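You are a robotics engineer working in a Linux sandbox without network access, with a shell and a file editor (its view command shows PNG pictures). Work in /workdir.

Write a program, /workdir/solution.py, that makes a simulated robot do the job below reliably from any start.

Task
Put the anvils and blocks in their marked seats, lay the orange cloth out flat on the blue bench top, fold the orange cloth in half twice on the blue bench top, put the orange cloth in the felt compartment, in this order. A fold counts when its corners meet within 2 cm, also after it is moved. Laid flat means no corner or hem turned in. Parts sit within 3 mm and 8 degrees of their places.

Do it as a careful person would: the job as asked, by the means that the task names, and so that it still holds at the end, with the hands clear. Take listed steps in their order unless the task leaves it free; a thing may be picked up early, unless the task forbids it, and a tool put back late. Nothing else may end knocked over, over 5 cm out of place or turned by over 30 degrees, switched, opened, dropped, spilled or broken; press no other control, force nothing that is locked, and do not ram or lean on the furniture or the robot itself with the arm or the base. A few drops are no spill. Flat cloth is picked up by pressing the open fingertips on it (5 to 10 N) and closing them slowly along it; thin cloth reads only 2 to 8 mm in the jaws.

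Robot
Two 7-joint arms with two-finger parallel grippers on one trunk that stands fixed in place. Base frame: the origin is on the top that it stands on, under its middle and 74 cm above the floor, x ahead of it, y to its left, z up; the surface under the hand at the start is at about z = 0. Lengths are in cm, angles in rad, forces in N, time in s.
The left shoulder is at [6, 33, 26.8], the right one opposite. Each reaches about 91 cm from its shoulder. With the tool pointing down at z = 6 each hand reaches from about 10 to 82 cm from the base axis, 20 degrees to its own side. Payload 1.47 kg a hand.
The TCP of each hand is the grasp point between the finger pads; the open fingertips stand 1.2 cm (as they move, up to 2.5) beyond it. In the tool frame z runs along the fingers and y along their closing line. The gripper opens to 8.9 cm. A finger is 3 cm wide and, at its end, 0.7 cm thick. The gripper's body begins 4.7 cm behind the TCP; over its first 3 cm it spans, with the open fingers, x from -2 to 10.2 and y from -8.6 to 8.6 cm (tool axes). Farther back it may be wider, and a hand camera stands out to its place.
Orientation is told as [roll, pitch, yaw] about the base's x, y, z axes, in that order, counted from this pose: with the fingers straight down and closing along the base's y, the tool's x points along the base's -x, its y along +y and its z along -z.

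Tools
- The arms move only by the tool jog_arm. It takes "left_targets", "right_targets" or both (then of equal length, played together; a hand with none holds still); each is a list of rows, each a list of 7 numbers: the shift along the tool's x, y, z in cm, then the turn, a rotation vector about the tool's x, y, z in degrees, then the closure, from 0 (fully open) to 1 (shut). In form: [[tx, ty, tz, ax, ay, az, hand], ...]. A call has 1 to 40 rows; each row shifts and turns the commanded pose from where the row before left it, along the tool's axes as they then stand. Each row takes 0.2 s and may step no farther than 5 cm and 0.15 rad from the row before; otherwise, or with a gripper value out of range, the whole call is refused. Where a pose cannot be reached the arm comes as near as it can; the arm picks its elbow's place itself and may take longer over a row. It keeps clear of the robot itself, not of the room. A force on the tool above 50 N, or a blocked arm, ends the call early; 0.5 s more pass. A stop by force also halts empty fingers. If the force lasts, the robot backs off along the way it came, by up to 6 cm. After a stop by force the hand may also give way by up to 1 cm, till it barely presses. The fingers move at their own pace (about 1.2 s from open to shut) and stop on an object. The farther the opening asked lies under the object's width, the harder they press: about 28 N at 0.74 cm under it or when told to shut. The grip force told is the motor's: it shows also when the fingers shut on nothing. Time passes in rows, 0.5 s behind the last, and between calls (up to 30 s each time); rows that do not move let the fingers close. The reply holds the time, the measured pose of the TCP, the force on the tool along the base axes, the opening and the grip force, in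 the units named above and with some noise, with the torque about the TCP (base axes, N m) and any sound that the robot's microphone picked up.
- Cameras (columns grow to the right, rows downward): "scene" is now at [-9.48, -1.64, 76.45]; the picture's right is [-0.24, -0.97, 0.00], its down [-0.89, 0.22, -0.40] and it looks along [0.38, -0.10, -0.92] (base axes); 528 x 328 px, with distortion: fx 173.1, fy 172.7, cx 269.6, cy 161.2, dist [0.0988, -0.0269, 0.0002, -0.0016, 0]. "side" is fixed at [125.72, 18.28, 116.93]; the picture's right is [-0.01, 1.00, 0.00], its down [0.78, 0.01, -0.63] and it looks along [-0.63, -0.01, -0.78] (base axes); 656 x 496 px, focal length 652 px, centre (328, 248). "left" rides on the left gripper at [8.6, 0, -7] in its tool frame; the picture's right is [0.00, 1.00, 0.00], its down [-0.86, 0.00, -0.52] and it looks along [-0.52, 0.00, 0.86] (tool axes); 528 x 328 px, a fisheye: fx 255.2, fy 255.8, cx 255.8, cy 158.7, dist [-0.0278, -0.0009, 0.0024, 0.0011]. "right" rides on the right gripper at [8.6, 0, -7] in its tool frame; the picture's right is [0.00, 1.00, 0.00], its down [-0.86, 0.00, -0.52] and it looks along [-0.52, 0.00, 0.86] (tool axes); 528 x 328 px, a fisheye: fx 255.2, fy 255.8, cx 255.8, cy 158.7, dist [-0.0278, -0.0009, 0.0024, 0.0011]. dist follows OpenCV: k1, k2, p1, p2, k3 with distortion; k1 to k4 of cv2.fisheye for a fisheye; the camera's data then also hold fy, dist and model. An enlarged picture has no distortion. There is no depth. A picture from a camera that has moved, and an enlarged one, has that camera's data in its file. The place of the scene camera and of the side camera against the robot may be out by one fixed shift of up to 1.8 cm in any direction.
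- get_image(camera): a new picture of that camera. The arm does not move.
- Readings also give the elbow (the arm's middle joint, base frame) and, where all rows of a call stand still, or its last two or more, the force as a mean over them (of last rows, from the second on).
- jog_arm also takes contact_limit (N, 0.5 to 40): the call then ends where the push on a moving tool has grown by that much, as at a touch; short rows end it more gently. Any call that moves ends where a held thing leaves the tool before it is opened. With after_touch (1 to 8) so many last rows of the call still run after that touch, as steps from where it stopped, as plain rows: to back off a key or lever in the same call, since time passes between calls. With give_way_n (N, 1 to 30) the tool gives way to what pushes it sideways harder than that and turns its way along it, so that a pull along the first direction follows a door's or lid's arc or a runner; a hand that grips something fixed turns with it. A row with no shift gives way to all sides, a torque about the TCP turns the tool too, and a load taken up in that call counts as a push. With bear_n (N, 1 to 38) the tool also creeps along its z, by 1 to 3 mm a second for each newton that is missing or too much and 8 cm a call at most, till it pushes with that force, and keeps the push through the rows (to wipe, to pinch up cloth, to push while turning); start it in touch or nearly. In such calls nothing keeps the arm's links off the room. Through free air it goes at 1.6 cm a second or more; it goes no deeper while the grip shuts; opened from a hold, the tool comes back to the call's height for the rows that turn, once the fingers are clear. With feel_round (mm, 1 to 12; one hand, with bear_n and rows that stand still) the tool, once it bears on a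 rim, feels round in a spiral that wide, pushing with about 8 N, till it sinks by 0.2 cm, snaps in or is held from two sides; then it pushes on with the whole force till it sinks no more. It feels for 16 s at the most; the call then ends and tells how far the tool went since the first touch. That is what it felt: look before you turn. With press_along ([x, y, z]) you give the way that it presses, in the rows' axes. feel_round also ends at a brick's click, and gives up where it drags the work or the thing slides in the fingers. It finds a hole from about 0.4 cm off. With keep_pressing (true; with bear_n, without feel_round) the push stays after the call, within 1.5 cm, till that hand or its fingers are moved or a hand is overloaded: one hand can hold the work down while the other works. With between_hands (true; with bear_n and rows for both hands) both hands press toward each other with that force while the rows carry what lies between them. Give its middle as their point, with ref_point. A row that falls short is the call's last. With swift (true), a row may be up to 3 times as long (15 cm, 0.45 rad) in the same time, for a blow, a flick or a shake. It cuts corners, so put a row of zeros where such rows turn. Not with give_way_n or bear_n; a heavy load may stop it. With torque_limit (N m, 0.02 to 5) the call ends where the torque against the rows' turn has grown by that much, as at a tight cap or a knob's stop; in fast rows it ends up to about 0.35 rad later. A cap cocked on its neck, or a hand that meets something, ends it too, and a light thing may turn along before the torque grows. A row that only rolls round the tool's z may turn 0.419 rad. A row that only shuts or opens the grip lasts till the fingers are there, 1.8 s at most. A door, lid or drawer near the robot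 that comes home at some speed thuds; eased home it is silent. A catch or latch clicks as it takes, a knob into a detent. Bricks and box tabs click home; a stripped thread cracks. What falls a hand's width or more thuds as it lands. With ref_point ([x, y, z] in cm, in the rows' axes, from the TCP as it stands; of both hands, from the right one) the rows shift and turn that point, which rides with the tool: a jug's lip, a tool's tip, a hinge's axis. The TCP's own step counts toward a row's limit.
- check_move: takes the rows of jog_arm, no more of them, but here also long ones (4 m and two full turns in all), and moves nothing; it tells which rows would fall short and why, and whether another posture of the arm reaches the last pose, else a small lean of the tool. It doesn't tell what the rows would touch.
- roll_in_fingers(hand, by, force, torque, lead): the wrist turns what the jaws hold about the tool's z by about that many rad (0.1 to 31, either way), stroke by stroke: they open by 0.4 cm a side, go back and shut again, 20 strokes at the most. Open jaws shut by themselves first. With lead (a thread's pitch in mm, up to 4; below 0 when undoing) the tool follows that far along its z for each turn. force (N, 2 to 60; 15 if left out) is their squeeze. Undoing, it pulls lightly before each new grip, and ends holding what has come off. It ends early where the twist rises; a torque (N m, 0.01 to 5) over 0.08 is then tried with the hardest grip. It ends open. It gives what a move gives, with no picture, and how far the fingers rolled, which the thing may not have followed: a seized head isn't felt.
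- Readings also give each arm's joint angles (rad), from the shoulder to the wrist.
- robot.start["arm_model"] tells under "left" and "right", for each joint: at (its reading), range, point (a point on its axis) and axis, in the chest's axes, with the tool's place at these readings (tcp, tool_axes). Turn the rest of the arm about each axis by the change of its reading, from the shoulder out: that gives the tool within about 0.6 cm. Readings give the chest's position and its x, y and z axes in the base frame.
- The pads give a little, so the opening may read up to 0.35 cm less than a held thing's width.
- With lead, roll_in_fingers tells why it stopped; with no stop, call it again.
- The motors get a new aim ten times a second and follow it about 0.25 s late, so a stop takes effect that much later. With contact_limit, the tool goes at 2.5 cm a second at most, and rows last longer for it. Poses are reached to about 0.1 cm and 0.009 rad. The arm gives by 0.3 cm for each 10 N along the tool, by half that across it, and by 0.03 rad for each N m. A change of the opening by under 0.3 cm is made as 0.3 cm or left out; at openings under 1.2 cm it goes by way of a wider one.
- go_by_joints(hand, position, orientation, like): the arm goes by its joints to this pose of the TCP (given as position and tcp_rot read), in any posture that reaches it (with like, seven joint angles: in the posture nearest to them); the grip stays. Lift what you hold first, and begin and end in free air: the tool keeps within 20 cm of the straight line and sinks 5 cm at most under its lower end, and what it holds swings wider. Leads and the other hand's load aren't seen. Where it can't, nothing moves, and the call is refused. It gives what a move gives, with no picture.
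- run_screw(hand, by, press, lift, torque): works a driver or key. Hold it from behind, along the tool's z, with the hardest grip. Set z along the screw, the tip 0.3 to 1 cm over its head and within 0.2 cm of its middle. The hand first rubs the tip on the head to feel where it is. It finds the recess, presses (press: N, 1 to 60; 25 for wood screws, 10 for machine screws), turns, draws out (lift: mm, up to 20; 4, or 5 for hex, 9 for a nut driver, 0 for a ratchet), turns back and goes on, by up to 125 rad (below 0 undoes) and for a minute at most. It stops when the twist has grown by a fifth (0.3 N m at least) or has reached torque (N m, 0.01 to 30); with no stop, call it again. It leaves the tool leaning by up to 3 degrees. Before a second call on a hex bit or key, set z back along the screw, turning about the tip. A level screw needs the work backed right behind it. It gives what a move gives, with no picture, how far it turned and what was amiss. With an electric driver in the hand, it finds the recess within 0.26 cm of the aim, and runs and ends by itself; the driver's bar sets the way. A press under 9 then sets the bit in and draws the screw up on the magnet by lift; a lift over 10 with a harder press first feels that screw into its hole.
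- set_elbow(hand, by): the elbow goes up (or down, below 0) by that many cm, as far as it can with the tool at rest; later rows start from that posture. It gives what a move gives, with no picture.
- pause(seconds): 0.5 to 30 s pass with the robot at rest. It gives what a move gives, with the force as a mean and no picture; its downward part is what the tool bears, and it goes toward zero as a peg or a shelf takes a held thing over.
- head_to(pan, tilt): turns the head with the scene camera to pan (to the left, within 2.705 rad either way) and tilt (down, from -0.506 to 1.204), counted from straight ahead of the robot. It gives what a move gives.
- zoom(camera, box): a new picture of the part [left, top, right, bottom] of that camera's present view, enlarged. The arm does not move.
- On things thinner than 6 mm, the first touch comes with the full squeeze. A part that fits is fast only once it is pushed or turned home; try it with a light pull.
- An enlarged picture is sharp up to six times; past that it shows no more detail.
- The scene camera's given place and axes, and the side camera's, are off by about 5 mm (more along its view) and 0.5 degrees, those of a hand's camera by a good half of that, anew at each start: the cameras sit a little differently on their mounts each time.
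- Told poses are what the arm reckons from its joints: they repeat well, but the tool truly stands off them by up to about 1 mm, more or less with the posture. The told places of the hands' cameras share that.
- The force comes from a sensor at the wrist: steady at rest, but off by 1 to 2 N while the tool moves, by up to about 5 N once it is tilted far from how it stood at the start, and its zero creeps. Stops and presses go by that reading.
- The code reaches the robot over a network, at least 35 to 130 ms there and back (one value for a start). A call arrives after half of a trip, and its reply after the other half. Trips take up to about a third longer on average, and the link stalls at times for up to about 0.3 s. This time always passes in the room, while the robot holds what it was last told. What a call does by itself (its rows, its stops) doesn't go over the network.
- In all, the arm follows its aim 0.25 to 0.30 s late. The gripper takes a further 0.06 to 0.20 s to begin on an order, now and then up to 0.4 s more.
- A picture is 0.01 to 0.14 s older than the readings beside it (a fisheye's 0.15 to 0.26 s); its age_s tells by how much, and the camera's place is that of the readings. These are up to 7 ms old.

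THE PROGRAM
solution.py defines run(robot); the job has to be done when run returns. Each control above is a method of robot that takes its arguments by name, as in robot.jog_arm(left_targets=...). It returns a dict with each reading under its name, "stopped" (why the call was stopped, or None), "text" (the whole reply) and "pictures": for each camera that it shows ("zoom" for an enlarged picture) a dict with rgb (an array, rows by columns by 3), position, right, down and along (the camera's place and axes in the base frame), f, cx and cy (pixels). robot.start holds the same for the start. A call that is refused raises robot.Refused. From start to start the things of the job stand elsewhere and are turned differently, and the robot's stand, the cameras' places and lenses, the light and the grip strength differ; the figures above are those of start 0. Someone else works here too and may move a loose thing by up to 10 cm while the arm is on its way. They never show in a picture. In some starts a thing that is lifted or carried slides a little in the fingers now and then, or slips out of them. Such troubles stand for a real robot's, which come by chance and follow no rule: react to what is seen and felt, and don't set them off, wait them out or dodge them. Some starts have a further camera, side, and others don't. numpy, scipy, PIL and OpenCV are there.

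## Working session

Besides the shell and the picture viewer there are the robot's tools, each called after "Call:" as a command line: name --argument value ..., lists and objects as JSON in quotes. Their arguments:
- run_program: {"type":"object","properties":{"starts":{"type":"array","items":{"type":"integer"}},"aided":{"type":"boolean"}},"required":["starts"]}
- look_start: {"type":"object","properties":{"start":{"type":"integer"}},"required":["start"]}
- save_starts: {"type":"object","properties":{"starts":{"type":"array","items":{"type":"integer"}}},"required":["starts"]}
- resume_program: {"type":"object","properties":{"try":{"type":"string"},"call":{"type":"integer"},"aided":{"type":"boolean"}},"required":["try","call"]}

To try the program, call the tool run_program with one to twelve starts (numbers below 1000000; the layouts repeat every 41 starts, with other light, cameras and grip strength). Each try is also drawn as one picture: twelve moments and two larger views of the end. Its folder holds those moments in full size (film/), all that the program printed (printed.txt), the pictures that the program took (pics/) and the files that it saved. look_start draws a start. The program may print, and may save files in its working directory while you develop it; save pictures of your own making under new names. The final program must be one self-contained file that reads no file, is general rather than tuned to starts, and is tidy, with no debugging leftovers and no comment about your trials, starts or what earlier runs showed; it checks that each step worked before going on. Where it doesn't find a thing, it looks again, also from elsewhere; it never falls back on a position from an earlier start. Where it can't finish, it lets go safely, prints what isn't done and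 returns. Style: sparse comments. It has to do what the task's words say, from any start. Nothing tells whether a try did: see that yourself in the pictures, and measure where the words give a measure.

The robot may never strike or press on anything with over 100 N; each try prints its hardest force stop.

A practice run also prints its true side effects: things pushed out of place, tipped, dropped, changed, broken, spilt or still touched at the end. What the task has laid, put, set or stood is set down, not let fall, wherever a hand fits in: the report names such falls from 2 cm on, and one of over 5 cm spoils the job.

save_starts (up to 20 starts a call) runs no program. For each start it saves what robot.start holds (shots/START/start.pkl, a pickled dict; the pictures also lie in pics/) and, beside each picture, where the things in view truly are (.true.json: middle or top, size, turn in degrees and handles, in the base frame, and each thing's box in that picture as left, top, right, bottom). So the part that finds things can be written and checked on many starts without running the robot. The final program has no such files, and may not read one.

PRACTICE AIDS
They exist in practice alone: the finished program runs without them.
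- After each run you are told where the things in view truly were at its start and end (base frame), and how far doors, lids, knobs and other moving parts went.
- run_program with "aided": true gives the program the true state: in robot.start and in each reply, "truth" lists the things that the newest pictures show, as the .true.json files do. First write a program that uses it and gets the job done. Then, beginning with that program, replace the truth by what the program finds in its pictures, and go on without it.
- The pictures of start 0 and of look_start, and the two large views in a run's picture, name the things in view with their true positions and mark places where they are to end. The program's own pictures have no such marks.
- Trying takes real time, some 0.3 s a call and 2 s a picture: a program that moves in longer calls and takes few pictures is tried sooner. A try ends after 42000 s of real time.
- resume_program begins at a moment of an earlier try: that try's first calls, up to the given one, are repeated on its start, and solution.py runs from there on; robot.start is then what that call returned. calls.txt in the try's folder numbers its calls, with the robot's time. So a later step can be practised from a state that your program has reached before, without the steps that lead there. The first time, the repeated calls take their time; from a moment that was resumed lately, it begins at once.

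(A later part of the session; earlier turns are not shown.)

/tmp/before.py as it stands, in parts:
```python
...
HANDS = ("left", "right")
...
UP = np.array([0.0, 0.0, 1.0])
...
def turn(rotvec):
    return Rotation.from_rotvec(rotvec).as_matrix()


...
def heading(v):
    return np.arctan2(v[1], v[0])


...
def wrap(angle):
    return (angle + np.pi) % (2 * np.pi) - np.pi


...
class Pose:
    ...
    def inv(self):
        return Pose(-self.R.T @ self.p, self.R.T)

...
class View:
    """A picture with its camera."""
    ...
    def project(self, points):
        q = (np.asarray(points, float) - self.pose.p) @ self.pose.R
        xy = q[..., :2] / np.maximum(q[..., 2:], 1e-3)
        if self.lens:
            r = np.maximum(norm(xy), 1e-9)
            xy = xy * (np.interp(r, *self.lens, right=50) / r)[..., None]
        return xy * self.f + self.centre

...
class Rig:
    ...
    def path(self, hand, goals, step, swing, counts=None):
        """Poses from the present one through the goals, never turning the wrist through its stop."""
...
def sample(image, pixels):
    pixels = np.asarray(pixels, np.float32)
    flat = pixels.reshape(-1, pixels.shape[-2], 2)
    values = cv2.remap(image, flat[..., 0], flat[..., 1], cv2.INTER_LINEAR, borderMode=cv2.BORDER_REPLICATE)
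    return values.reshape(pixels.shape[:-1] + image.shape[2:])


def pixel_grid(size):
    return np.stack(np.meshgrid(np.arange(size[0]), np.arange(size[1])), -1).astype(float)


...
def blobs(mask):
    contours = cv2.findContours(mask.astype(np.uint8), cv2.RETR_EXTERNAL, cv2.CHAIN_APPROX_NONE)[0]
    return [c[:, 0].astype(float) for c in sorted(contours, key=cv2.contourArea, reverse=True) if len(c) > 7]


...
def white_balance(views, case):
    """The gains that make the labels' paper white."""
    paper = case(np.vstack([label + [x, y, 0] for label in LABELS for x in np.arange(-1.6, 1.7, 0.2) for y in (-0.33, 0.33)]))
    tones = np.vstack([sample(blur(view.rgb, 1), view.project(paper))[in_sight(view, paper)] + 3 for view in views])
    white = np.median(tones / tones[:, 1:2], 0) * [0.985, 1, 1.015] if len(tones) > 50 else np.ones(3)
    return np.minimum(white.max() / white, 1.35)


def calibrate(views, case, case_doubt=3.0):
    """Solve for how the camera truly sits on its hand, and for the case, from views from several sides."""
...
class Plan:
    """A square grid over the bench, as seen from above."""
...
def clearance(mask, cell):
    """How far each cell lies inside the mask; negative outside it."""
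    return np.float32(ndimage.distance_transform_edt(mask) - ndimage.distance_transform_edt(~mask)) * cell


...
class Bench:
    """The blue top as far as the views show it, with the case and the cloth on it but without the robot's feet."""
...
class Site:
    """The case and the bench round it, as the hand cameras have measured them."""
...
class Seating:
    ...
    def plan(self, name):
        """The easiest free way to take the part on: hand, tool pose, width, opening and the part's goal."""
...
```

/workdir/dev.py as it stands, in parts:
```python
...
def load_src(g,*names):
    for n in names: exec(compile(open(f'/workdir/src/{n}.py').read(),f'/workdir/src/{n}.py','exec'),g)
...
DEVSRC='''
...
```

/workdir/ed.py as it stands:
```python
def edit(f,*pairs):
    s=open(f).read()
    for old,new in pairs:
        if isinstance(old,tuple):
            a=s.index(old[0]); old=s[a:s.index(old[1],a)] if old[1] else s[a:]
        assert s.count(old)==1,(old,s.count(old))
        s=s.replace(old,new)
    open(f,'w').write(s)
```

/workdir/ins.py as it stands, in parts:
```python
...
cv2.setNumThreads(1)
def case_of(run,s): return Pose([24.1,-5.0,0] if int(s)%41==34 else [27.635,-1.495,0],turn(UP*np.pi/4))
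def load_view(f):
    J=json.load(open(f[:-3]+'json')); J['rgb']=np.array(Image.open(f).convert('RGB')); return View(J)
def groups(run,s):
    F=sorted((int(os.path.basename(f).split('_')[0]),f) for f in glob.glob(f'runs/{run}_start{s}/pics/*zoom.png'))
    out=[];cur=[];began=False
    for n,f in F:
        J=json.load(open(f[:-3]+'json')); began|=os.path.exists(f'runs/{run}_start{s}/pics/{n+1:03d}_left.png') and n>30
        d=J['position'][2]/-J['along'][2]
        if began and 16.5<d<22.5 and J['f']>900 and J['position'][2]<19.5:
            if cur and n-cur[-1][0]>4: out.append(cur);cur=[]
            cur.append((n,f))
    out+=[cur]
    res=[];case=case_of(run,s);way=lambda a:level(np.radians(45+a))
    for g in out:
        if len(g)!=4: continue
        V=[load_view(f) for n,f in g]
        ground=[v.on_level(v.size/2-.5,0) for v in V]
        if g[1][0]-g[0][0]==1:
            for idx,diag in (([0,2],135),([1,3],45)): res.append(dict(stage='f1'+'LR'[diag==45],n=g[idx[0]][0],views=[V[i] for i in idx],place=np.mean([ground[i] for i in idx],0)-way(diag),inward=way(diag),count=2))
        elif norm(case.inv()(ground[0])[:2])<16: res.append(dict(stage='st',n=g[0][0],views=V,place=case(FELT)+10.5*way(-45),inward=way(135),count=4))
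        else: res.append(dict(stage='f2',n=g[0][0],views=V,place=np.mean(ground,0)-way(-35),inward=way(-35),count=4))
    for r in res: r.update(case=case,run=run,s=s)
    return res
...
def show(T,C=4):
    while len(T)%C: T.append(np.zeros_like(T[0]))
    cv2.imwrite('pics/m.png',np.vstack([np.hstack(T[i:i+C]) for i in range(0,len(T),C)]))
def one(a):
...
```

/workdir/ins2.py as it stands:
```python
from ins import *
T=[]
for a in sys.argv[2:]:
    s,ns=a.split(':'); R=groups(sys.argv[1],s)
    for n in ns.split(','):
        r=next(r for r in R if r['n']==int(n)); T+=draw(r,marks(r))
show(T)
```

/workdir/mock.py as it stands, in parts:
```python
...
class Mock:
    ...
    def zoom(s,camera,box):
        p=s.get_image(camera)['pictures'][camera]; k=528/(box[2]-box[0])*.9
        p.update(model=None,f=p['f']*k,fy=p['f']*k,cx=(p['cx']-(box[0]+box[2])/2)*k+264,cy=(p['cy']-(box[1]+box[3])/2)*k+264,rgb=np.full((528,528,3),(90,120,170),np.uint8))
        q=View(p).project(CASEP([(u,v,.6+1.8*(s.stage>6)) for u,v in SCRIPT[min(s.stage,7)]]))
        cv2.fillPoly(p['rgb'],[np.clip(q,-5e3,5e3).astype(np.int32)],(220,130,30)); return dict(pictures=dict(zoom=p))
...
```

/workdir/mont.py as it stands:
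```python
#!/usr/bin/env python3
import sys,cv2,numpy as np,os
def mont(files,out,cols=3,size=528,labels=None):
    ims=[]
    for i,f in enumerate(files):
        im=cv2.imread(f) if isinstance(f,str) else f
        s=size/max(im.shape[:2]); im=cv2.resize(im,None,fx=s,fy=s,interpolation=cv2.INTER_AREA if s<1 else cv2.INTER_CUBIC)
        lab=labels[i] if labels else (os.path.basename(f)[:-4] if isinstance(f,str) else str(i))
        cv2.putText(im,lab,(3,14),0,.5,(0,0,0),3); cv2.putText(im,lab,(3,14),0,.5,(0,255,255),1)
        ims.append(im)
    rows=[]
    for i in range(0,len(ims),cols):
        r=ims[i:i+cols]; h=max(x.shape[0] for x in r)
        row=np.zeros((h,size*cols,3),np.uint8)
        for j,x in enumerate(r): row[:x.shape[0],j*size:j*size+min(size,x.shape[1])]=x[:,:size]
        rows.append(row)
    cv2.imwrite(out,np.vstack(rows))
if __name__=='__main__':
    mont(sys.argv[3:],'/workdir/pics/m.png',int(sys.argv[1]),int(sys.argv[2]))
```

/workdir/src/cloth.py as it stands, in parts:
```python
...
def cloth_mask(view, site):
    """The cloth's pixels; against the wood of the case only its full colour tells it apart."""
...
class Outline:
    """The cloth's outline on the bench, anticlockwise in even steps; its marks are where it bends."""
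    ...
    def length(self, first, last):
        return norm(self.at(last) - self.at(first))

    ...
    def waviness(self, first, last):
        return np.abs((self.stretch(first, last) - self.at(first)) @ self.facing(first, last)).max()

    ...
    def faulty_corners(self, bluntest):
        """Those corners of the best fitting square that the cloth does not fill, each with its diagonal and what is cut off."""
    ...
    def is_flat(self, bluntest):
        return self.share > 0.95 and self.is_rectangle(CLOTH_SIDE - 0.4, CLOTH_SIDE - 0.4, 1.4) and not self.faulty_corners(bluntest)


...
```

View /workdir/pics/m1.png

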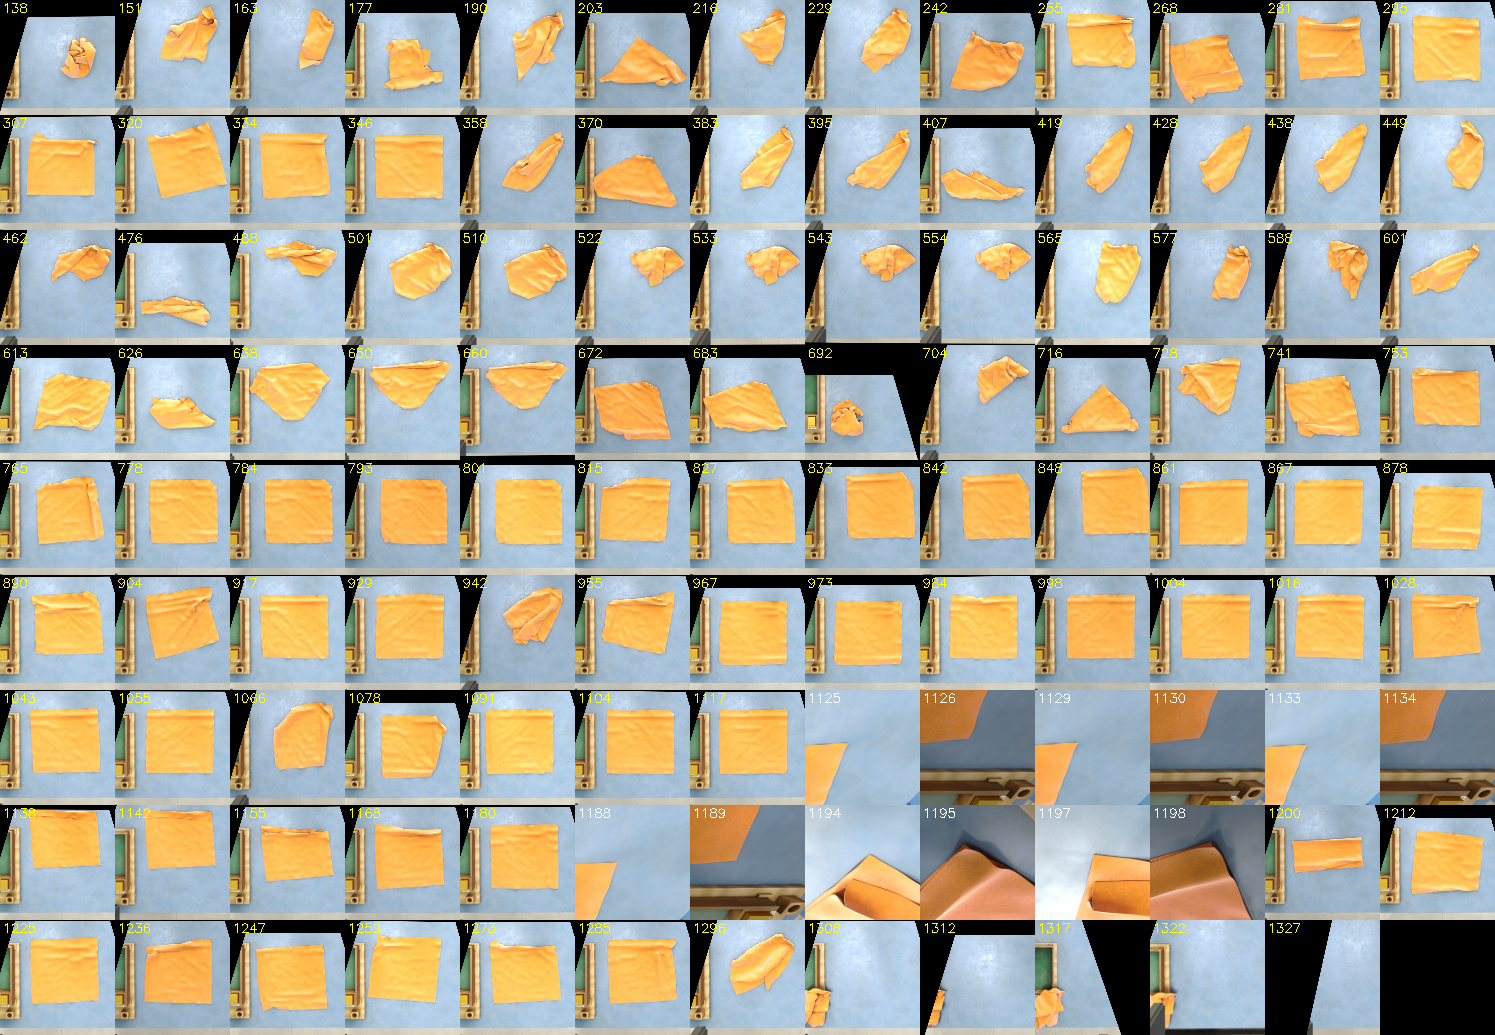

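View /workdir/pics/m2.png

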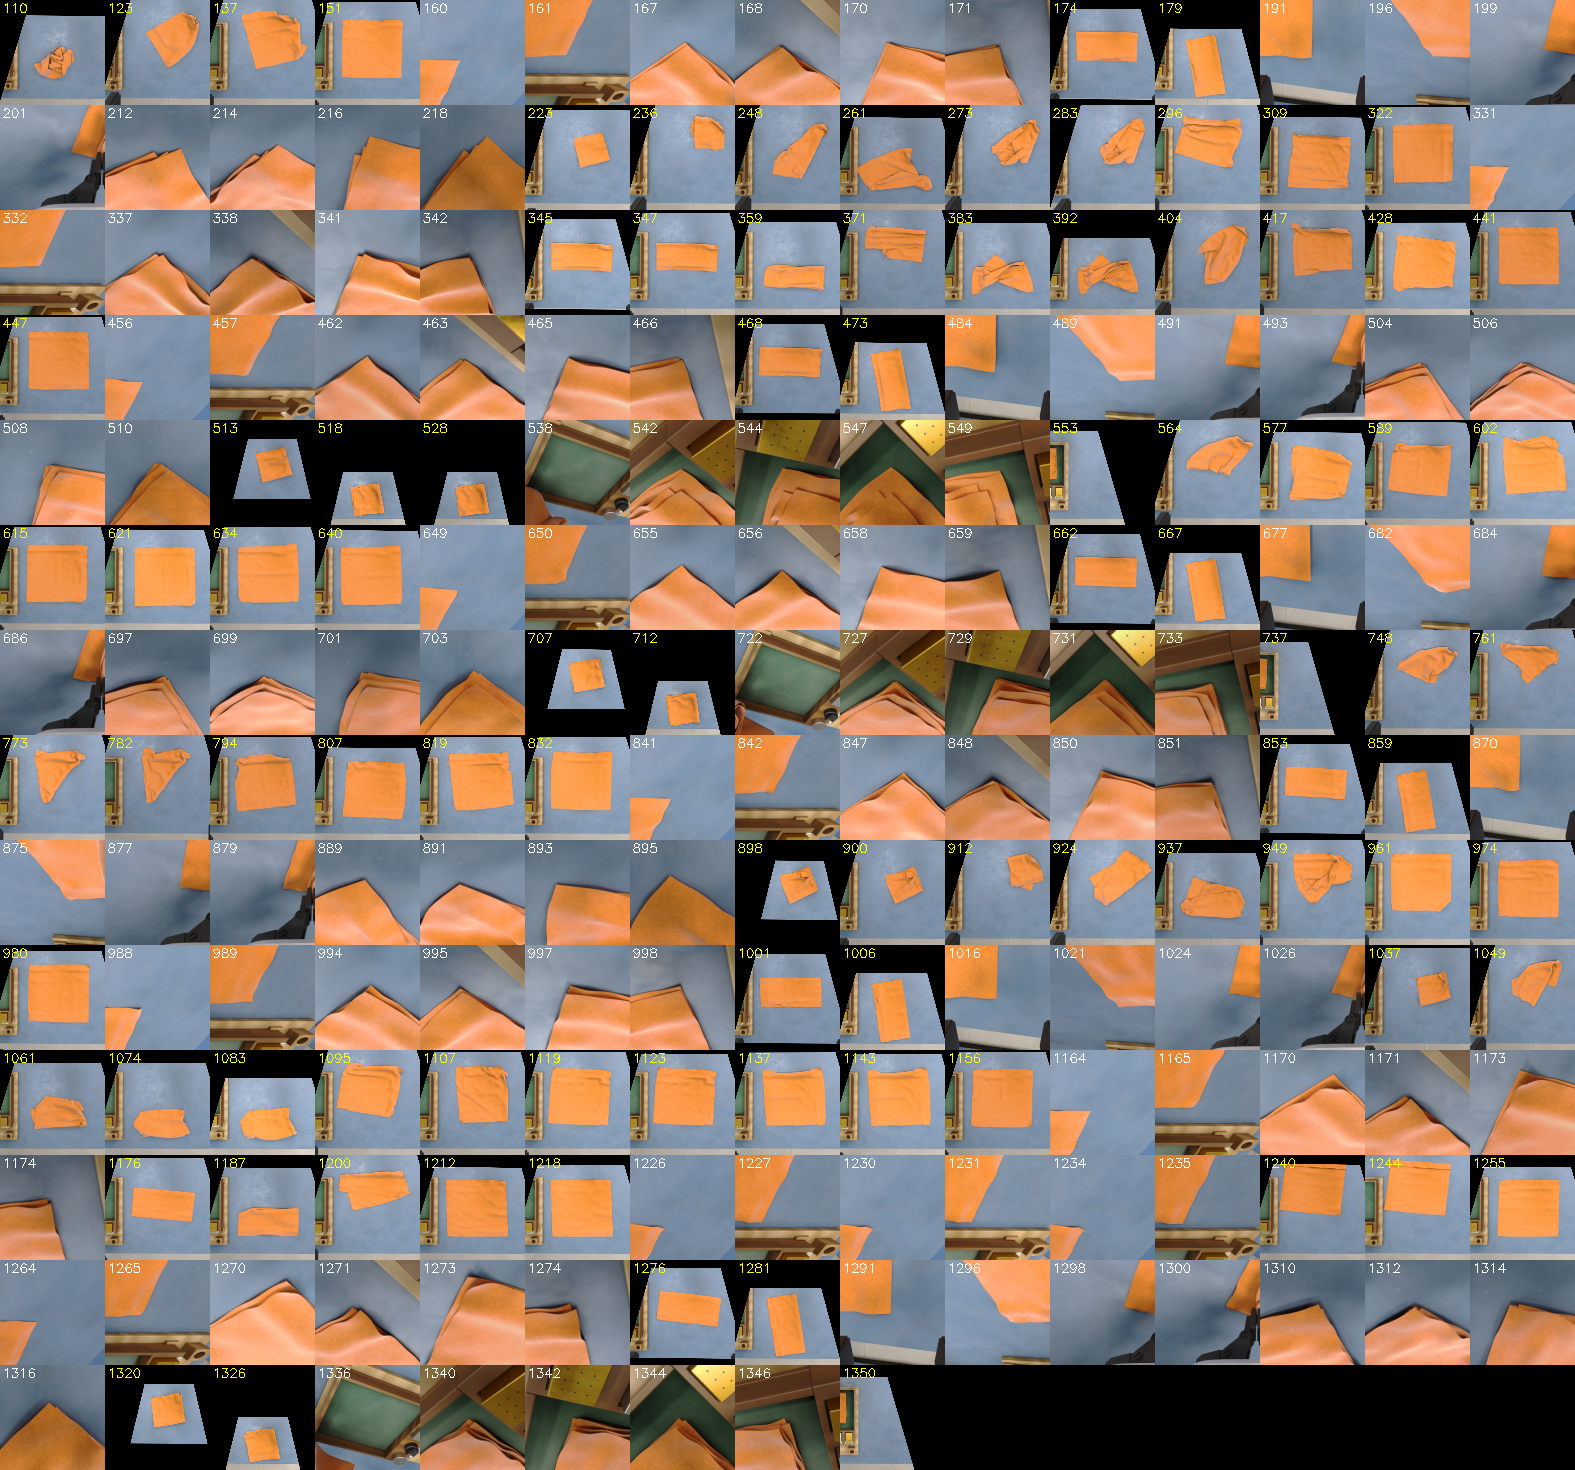

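```bash
cd /workdir; cat > cal.py <<'EOF'
"""calibration of an unaided run from its own pictures -> /workdir/cal_RUN.pkl"""
import os; os.environ['OMP_NUM_THREADS']=os.environ['OPENBLAS_NUM_THREADS']='1'
from dev import *
import json,glob
from PIL import Image
load_src(globals(),"base","shapes","vision","survey","cloth",'spread','fold'); exec(DEVSRC)
cv2.setNumThreads(1)
def pic(f):
    J=json.load(open(f[:-3]+'json')); J['rgb']=np.array(Image.open(f).convert('RGB')); return J
def fingers_of(J,w=8.9):
    a=np.radians(31.1); Rc=np.array([[0,1,0],[-np.cos(a),0,-np.sin(a)],[-np.sin(a),0,np.cos(a)]]).T
    R=np.array([J['right'],J['down'],J['along']]).T
    return [] 
def one(a):
    run,s=a
    F=sorted((int(os.path.basename(f).split('_')[0]),f) for f in glob.glob(f'runs/{run}_start{s}/pics/*.png') if not os.path.basename(f).startswith('000'))
    k=next(n for n,f in F if f.endswith('right.png'))
    Z=[(n,f) for n,f in F if f.endswith('zoom.png')]
    L=[View(pic(f)) for n,f in Z if n<k][-3:]; Rr=[View(pic(f)) for n,f in Z if n>k][:8]
    case=Pose([24.1,-5.0,0] if int(s)%41==34 else [27.635,-1.495,0],turn(UP*np.pi/4)); out={}
    for h,V in (('left',L),('right',Rr)):
        m,case,ag=calibrate(V,case); out[h]=(m.p,m.R,white_balance(V,case),ag)
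    out['case']=(case.p,case.R)
    return s,out
if __name__=='__main__':
    from multiprocessing import Pool
    run=sys.argv[1]; S=[d.split('start')[1] for d in sorted(glob.glob(f'runs/{run}_start*'))]
    with Pool(2) as p: R=dict(p.map(one,[(run,s) for s in S],1))
    pickle.dump(R,open(f'cal_{run}.pkl','wb'))
    for s,o in R.items(): print(s,*[(o[h][0].round(2),o[h][2].round(2),round(o[h][3],2)) for h in HANDS],o['case'][0].round(2))
EOF
time python cal.py 062
cat > looks.py <<'EOF'
"""looks.py RUN START: flatness verdicts of the overview looks"""
from cal import *
def site_of(run,s):
    o=pickle.load(open(f'cal_{run}.pkl','rb'))[s]; site=Site.__new__(Site); site.case=Pose(*o['case']); b=site.bench=Bench.__new__(Bench); b.plan=Plan(site.case.p,85,.5)
    q=site.case.inv()(b.plan.points); b.map=clearance((abs(q[...,0]-15.1)<60)&(abs(q[...,1]-9.1)<35.5),.5)
    return site,{h:(Pose(*o[h][:2]),o[h][2]) for h in HANDS}
def looks(run,s):
    site,C=site_of(run,s); out=[]
    for n,f in sorted((int(os.path.basename(f).split('_')[0]),f) for f in glob.glob(f'runs/{run}_start{s}/pics/*zoom.png')):
        if n>30 and os.path.exists(f'runs/{run}_start{s}/pics/{n+1:03d}_left.png'):
            v=View(pic(f),C['left'][0],(),C['left'][1]); B=blobs(cloth_mask(v,site))
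            if B: out.append((n,Outline(v,B[0],.2)))
    return site,out
if __name__=='__main__':
  for s in sys.argv[2:]:
    site,L=looks(sys.argv[1],s); print('start',s)
    for n,o in L:
        if o.share>.85:
            print(n,f'{o.share:.3f}',' '.join(f'{o.length(*d):.1f}' for d in o.sides),'w',f'{max(o.waviness(*d) for d in o.sides):.1f}','F',[(round(float(np.degrees(wrap(heading(f[1])-np.pi/4)))/45),round(float(f[2]),1)) for f in o.faulty_corners(2.1)],'FLAT'*bool(o.is_flat(2.1)),'flat'*bool(o.is_flat(np.pi)))
EOF
python looks.py 062 32 906
```

```text
30 (array([ 0.13,  0.33, -0.08]), array([1.  , 1.  , 1.01]), np.float64(0.87)) (array([0.08, 0.11, 0.05]), array([1.  , 1.03, 1.08]), np.float64(0.79)) [27.64 -1.53  0.  ]
31 (array([-0.04,  0.03, -0.42]), array([1.  , 1.02, 1.09]), np.float64(0.8)) (array([ 0.03,  0.11, -0.26]), array([1.  , 1.01, 1.06]), np.float64(0.67)) [27.7  -1.59  0.  ]
32 (array([-0.36, -0.12,  0.47]), array([1.01, 1.  , 1.01]), np.float64(0.86)) (array([-0.11, -0.23, -0.51]), array([1.  , 1.01, 1.04]), np.float64(0.76)) [27.65 -1.56  0.  ]
33 (array([0.18, 0.05, 0.2 ]), array([1.  , 1.01, 1.  ]), np.float64(0.84)) (array([-0.09, -0.02,  0.05]), array([1.02, 1.  , 1.  ]), np.float64(0.66)) [27.65 -1.46  0.  ]
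34 (array([ 0.14, -0.17,  0.02]), array([1.  , 1.02, 1.1 ]), np.float64(0.87)) (array([ 0.03,  0.05, -0.1 ]), array([1.  , 1.01, 1.08]), np.float64(0.76)) [24.13 -5.02  0.  ]
35 (array([-0.21,  0.13,  0.14]), array([1.01, 1.  , 1.01]), np.float64(0.86)) (array([-0.01,  0.11,  0.42]), array([1.  , 1.  , 1.01]), np.float64(0.71)) [27.52 -1.58  0.  ]
36 (array([ 0.09, -0.01, -0.29]), array([1.01, 1.  , 1.01]), np.float64(0.85)) (array([ 0.29, -0.16, -0.14]), array([1.  , 1.02, 1.03]), np.float64(0.71)) [27.65 -1.41  0.  ]
37 (array([-0.04, -0.16, -0.03]), array([1.04, 1.02, 1.  ]), np.float64(0.84)) (array([0.08, 0.23, 0.41]), array([1.01, 1.  , 1.  ]), np.float64(0.75)) [27.63 -1.49  0.  ]
38 (array([ 0.09, -0.08,  0.25]), array([1.  , 1.02, 1.06]), np.float64(0.86)) (array([-0.17, -0.22, -0.17]), array([1.  , 1.05, 1.09]), np.float64(0.76)) [27.8  -1.41  0.  ]
39 (array([ 0.12, -0.09,  0.07]), array([1.  , 1.06, 1.1 ]), np.float64(0.81)) (array([-0.27,  0.18,  0.22]), array([1.  , 1.  , 1.02]), np.float64(0.78)) [27.63 -1.48  0.  ]
40 (array([ 0.04, -0.07, -0.06]), array([1.  , 1.01, 1.07]), np.float64(0.83)) (array([-0.1 , -0.34, -0.04]), array([1.04, 1.  , 1.01]), np.float64(0.79)) [27.65 -1.47  0.  ]
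906 (array([ 0.14,  0.01, -0.15]), array([1., 1., 1.]), np.float64(0.8)) (array([-0.17,  0.05,  0.15]), array([1.  , 1.05, 1.12]), np.float64(0.75)) [27.64 -1.53  0.  ]
start 32
295 0.896 30.3 29.4 29.1 31.0 w 14.9 F [(-3, 0.3)]  
320 0.939 28.4 31.0 30.6 30.9 w 4.2 F []  
334 0.948 30.6 30.9 26.3 30.7 w 2.2 F []  
346 0.972 30.2 30.1 29.0 31.1 w 2.5 F []  
765 0.850 25.8 30.6 28.5 26.9 w 2.1 F [(3, 2.2)]  
778 0.950 30.1 30.2 28.5 29.0 w 10.0 F [(1, 2.2)]  
784 0.973 30.0 30.4 30.3 27.3 w 2.9 F [(1, 2.3)]  
793 0.966 30.4 28.6 31.0 26.8 w 3.0 F [(-3, 1.9), (1, 2.3)]  
801 0.951 30.5 28.8 28.3 28.9 w 7.6 F [(1, 2.3)]  
815 0.906 24.5 30.1 29.5 31.7 w 3.8 F [(3, 3.1)]  
827 0.935 28.5 30.8 31.4 26.0 w 3.2 F [(1, 2.6)]  
833 0.970 29.4 30.6 31.6 26.1 w 3.9 F [(1, 2.7)]  
842 0.962 29.7 30.4 31.0 26.3 w 3.5 F [(1, 2.7)]  
848 0.969 29.6 30.4 31.6 26.1 w 3.7 F [(1, 2.6)]  
861 0.982 27.8 30.2 30.5 31.6 w 2.8 F [(3, 2.0)]  
867 0.972 29.0 30.2 30.7 31.3 w 4.8 F [(3, 1.3)]  
878 0.856 27.7 30.2 29.9 28.6 w 27.0 F []  
904 0.899 30.8 30.7 25.4 30.1 w 2.3 F []  
917 0.887 29.7 29.8 29.5 30.9 w 29.7 F []  
929 0.972 30.2 30.4 29.5 31.0 w 5.2 F []  
967 0.938 30.6 29.5 28.1 30.3 w 18.3 F [(-3, 0.4)]  
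973 0.950 30.6 29.5 27.8 30.2 w 13.8 F [(-3, 0.5)]  
984 0.864 30.1 30.7 27.3 30.5 w 6.6 F []  
998 0.986 28.3 30.7 30.1 31.3 w 1.8 F [(3, 1.5)]  
1004 0.987 28.6 30.8 29.3 31.3 w 3.7 F [(3, 1.3)]  
1016 0.968 29.0 30.8 30.9 29.0 w 1.6 F []  
1028 0.923 30.8 31.0 25.9 30.7 w 1.9 F []  
1043 0.929 30.2 30.5 29.8 31.0 w 12.1 F []  
1055 0.941 27.6 30.7 29.7 31.5 w 6.3 F []  
1091 0.887 29.1 29.3 29.3 31.0 w 12.2 F [(3, -0.4)]  
1104 0.980 30.3 31.0 30.4 29.1 w 1.6 F []  
1117 0.990 30.7 30.8 30.0 30.8 w 1.3 F [] FLAT flat
1138 0.868 28.0 31.0 25.8 31.2 w 1.3 F []  
1142 0.866 28.0 30.8 25.6 31.2 w 0.6 F []  
1168 0.895 31.3 30.8 26.7 30.4 w 2.3 F []  
1180 0.987 30.1 30.6 30.6 30.9 w 0.5 F [] FLAT flat
1212 0.852 30.1 30.9 24.1 31.2 w 3.3 F []  
1225 0.978 31.0 30.3 29.9 30.9 w 7.2 F []  
1236 0.915 25.2 30.9 30.8 30.8 w 1.1 F [(3, 1.6)]  
1247 0.952 29.9 29.2 30.2 31.1 w 4.5 F []  
1259 0.941 30.5 31.0 28.4 28.8 w 2.5 F []  
1285 0.950 30.7 31.0 28.1 30.7 w 2.5 F []  
start 906
152 0.946 30.0 30.3 28.5 30.5 w 1.1 F []  
165 0.968 29.9 30.2 30.1 30.1 w 0.8 F [] FLAT flat
294 0.862 30.8 29.1 23.6 30.7 w 1.8 F [(-1, 3.2)]  
307 0.978 29.2 30.1 30.6 31.0 w 1.0 F []  
320 0.923 27.2 31.0 30.8 27.2 w 3.2 F [(3, 2.7)]  
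326 0.948 27.4 31.1 30.8 30.7 w 0.6 F [(3, 1.9)]  
338 0.980 29.6 31.1 30.1 30.4 w 0.9 F [] FLAT flat
364 0.909 27.0 30.0 28.1 31.5 w 1.1 F [(-3, 1.4)]  
376 0.888 26.4 30.1 27.3 31.3 w 0.9 F [(-3, 1.4)]  
403 0.923 24.6 30.4 30.8 30.2 w 1.9 F [(3, 4.2)]  
415 0.876 28.9 31.0 27.4 26.4 w 2.4 F [(1, 2.5)]  
429 0.905 30.7 30.3 25.0 29.4 w 1.2 F [(1, 2.5)]  
443 0.989 29.7 30.3 30.3 30.9 w 1.2 F [] FLAT flat
475 0.889 30.5 30.6 25.6 30.7 w 1.4 F []  
487 0.990 30.5 30.0 30.3 30.7 w 0.8 F [] FLAT flat
633 0.975 29.9 30.8 30.0 30.7 w 0.7 F [] FLAT flat
765 0.936 30.4 27.6 29.7 27.3 w 3.7 F [(3, 1.5), (-3, 1.4)]  
771 0.947 28.9 29.2 30.2 29.8 w 1.3 F [(3, 1.7)]  
783 0.942 28.0 29.2 29.9 30.3 w 1.4 F [(3, 1.5)]  
789 0.943 28.2 29.2 29.7 30.4 w 1.3 F [(3, 1.5)]  
802 0.974 29.6 30.3 29.7 30.2 w 1.3 F [(3, 1.5)]  
806 0.972 29.4 30.2 29.5 30.3 w 1.5 F [(3, 1.5)]  
818 0.881 27.8 26.5 30.9 29.8 w 2.4 F [(1, -0.0), (3, 0.8)]  
830 0.936 30.7 29.4 29.5 28.6 w 1.6 F [(-1, 1.0)]  
836 0.947 30.8 30.5 29.4 28.6 w 1.5 F []  
849 0.904 30.2 30.7 25.0 30.9 w 1.5 F [(1, 1.7)]  
863 0.963 26.4 30.5 30.5 31.1 w 1.7 F [(3, 2.8)]  
869 0.998 27.6 30.5 30.5 31.7 w 2.9 F [(3, 2.2)]  
905 0.922 31.3 25.0 28.5 30.2 w 4.2 F [(-3, 2.4)]  
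911 0.951 31.1 25.7 29.0 30.3 w 4.2 F [(-3, 2.7)]  
923 0.881 29.7 30.5 25.8 30.6 w 1.6 F [(-3, 1.2)]  
936 0.854 30.5 26.0 26.9 30.0 w 3.1 F [(3, 0.4)]  
948 0.901 27.8 30.9 27.3 30.0 w 1.8 F [(1, 1.4)]  
961 0.868 30.7 29.2 24.1 29.4 w 1.6 F [(-1, 1.2), (1, 1.4)]  
975 0.980 30.0 30.6 28.0 31.2 w 1.7 F [(-3, 1.0), (1, 1.0)]  
983 0.987 30.6 30.4 28.6 31.0 w 1.7 F [(-3, 0.7), (1, 0.7)]  
995 0.975 29.2 31.0 30.3 30.2 w 1.2 F [(3, 1.8)]  
999 0.976 29.2 30.9 30.2 30.2 w 1.2 F [(3, 1.8)]  
1047 0.978 28.7 29.9 30.3 30.8 w 1.1 F [(-1, 1.0), (3, 1.3)]  
1053 0.984 28.7 30.4 30.5 30.8 w 1.3 F [(3, 1.3)]  
1066 0.975 30.2 30.8 29.6 29.8 w 0.7 F [] FLAT flat
1080 0.911 28.1 30.0 27.7 30.9 w 2.1 F [(3, -0.2)]  
1092 0.986 29.9 30.4 30.7 28.7 w 2.0 F [(1, 1.2)]  
1098 1.000 29.9 30.6 29.1 31.1 w 1.9 F [(-1, 0.4), (1, 0.8)]  
1111 0.973 30.5 30.6 29.9 29.6 w 1.3 F [(-1, 0.6)]  flat
1117 0.988 30.7 31.0 30.4 29.9 w 1.1 F [] FLAT flat
real	0m14.723s
user	0m23.218s
sys	0m2.897s
```

```bash
cd /workdir; cat > lk2.py <<'EOF'
from looks import *
T=[]
for a in sys.argv[2:]:
    s,ns=a.split(':'); site,C=site_of(sys.argv[1],s)
    for n in ns.split(','):
        v=View(pic(f'runs/{sys.argv[1]}_start{s}/pics/{int(n):03d}_zoom.png'),C['left'][0],(),C['left'][1]); B=blobs(cloth_mask(v,site))[0]
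        o=Outline(v,B,.2); g=pixel_grid([390,390])*.1-19.5; P=o.middle+g[...,:1]*site.case.R[:,0]-g[...,1:]*site.case.R[:,1]+.2*UP
        im=np.ascontiguousarray(sample(v.rgb,v.project(P))[...,::-1]); q=(o.points-o.middle)@site.case.R[:,:2]*[1,-1]*10+195
        for p in q[::2]: im[int(np.clip(p[1],0,389)),int(np.clip(p[0],0,389))]=(0,0,0)
        cv2.putText(im,f'{s} {n} {o.share:.3f}',(2,14),0,.5,(0,0,0),2); T.append(im)
while len(T)%4: T.append(np.zeros_like(T[0]))
cv2.imwrite('pics/m.png',np.vstack([np.hstack(T[i:i+4]) for i in range(0,len(T),4)]))
EOF
python lk2.py 062 32:295,346,917,929,1043,1225,1247,1104 906:307,771,789,806,983,999,1053,1098
```

```text
(no output)
```

View /workdir/pics/m.png

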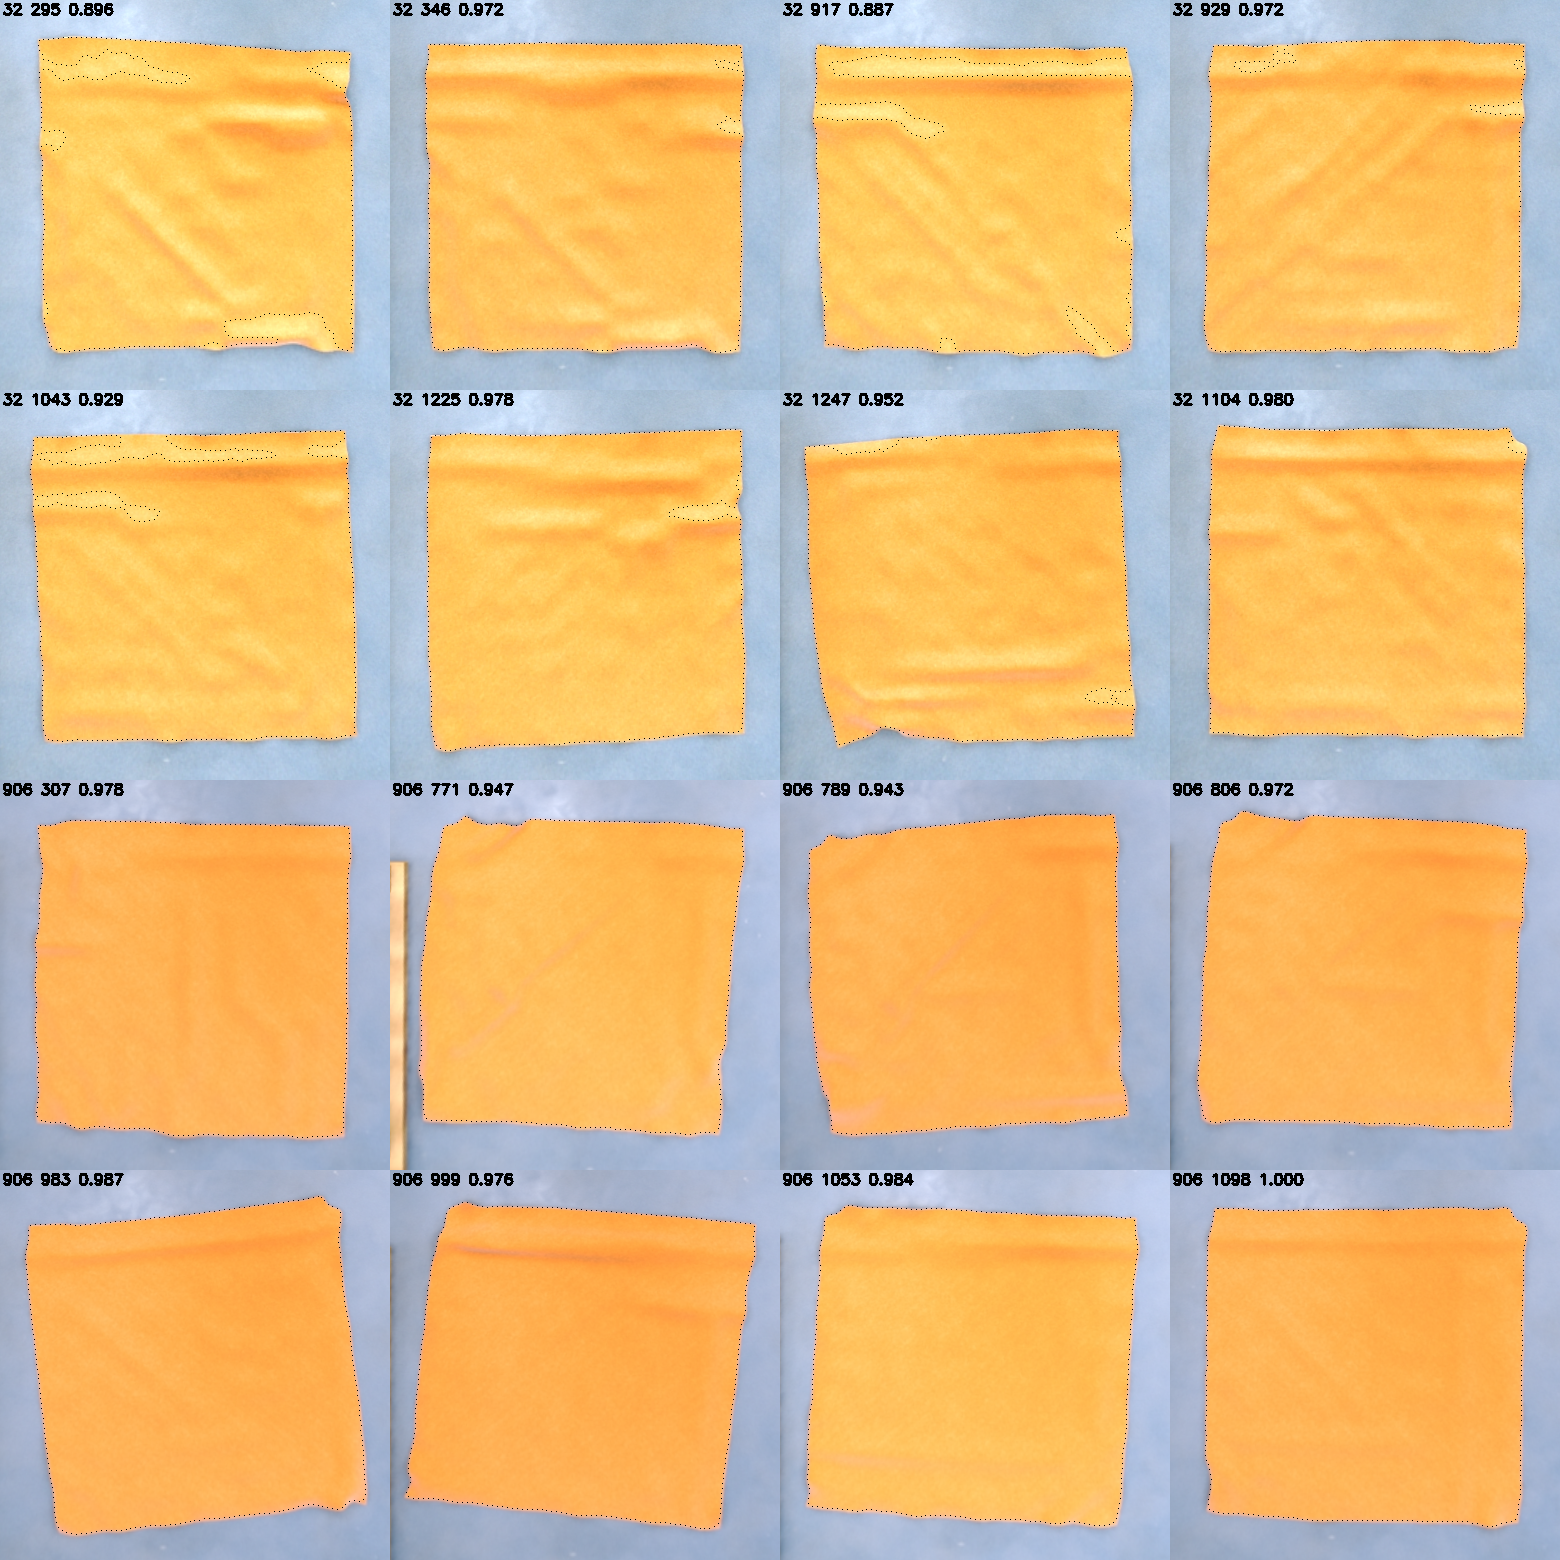

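```bash
cd /workdir; python - <<'EOF'
from ed import edit
edit('ins.py',("def case_of(run,s): return Pose([24.1,-5.0,0] if int(s)%41==34 else [27.635,-1.495,0],turn(UP*np.pi/4))",
"CAL={}\ndef cal(run,s): return CAL.setdefault(run,pickle.load(open(f'cal_{run}.pkl','rb')))[s]\ndef case_of(run,s): return Pose(*cal(run,s)['case'])"),
("def load_view(f):","def load_view(f,o):"),("return View(J)","return View(J,Pose(*o[:2]),(),o[2])"),
("V=[load_view(f) for n,f in g]","V=[load_view(f,cal(run,s)['left' if g[1][0]-g[0][0]==1 and i%2==0 else 'right']) for i,(n,f) in enumerate(g)]"))
EOF
python ins2.py 062 36:1340,212 40:291,292,357,358,560
```

```text
(no output)
```

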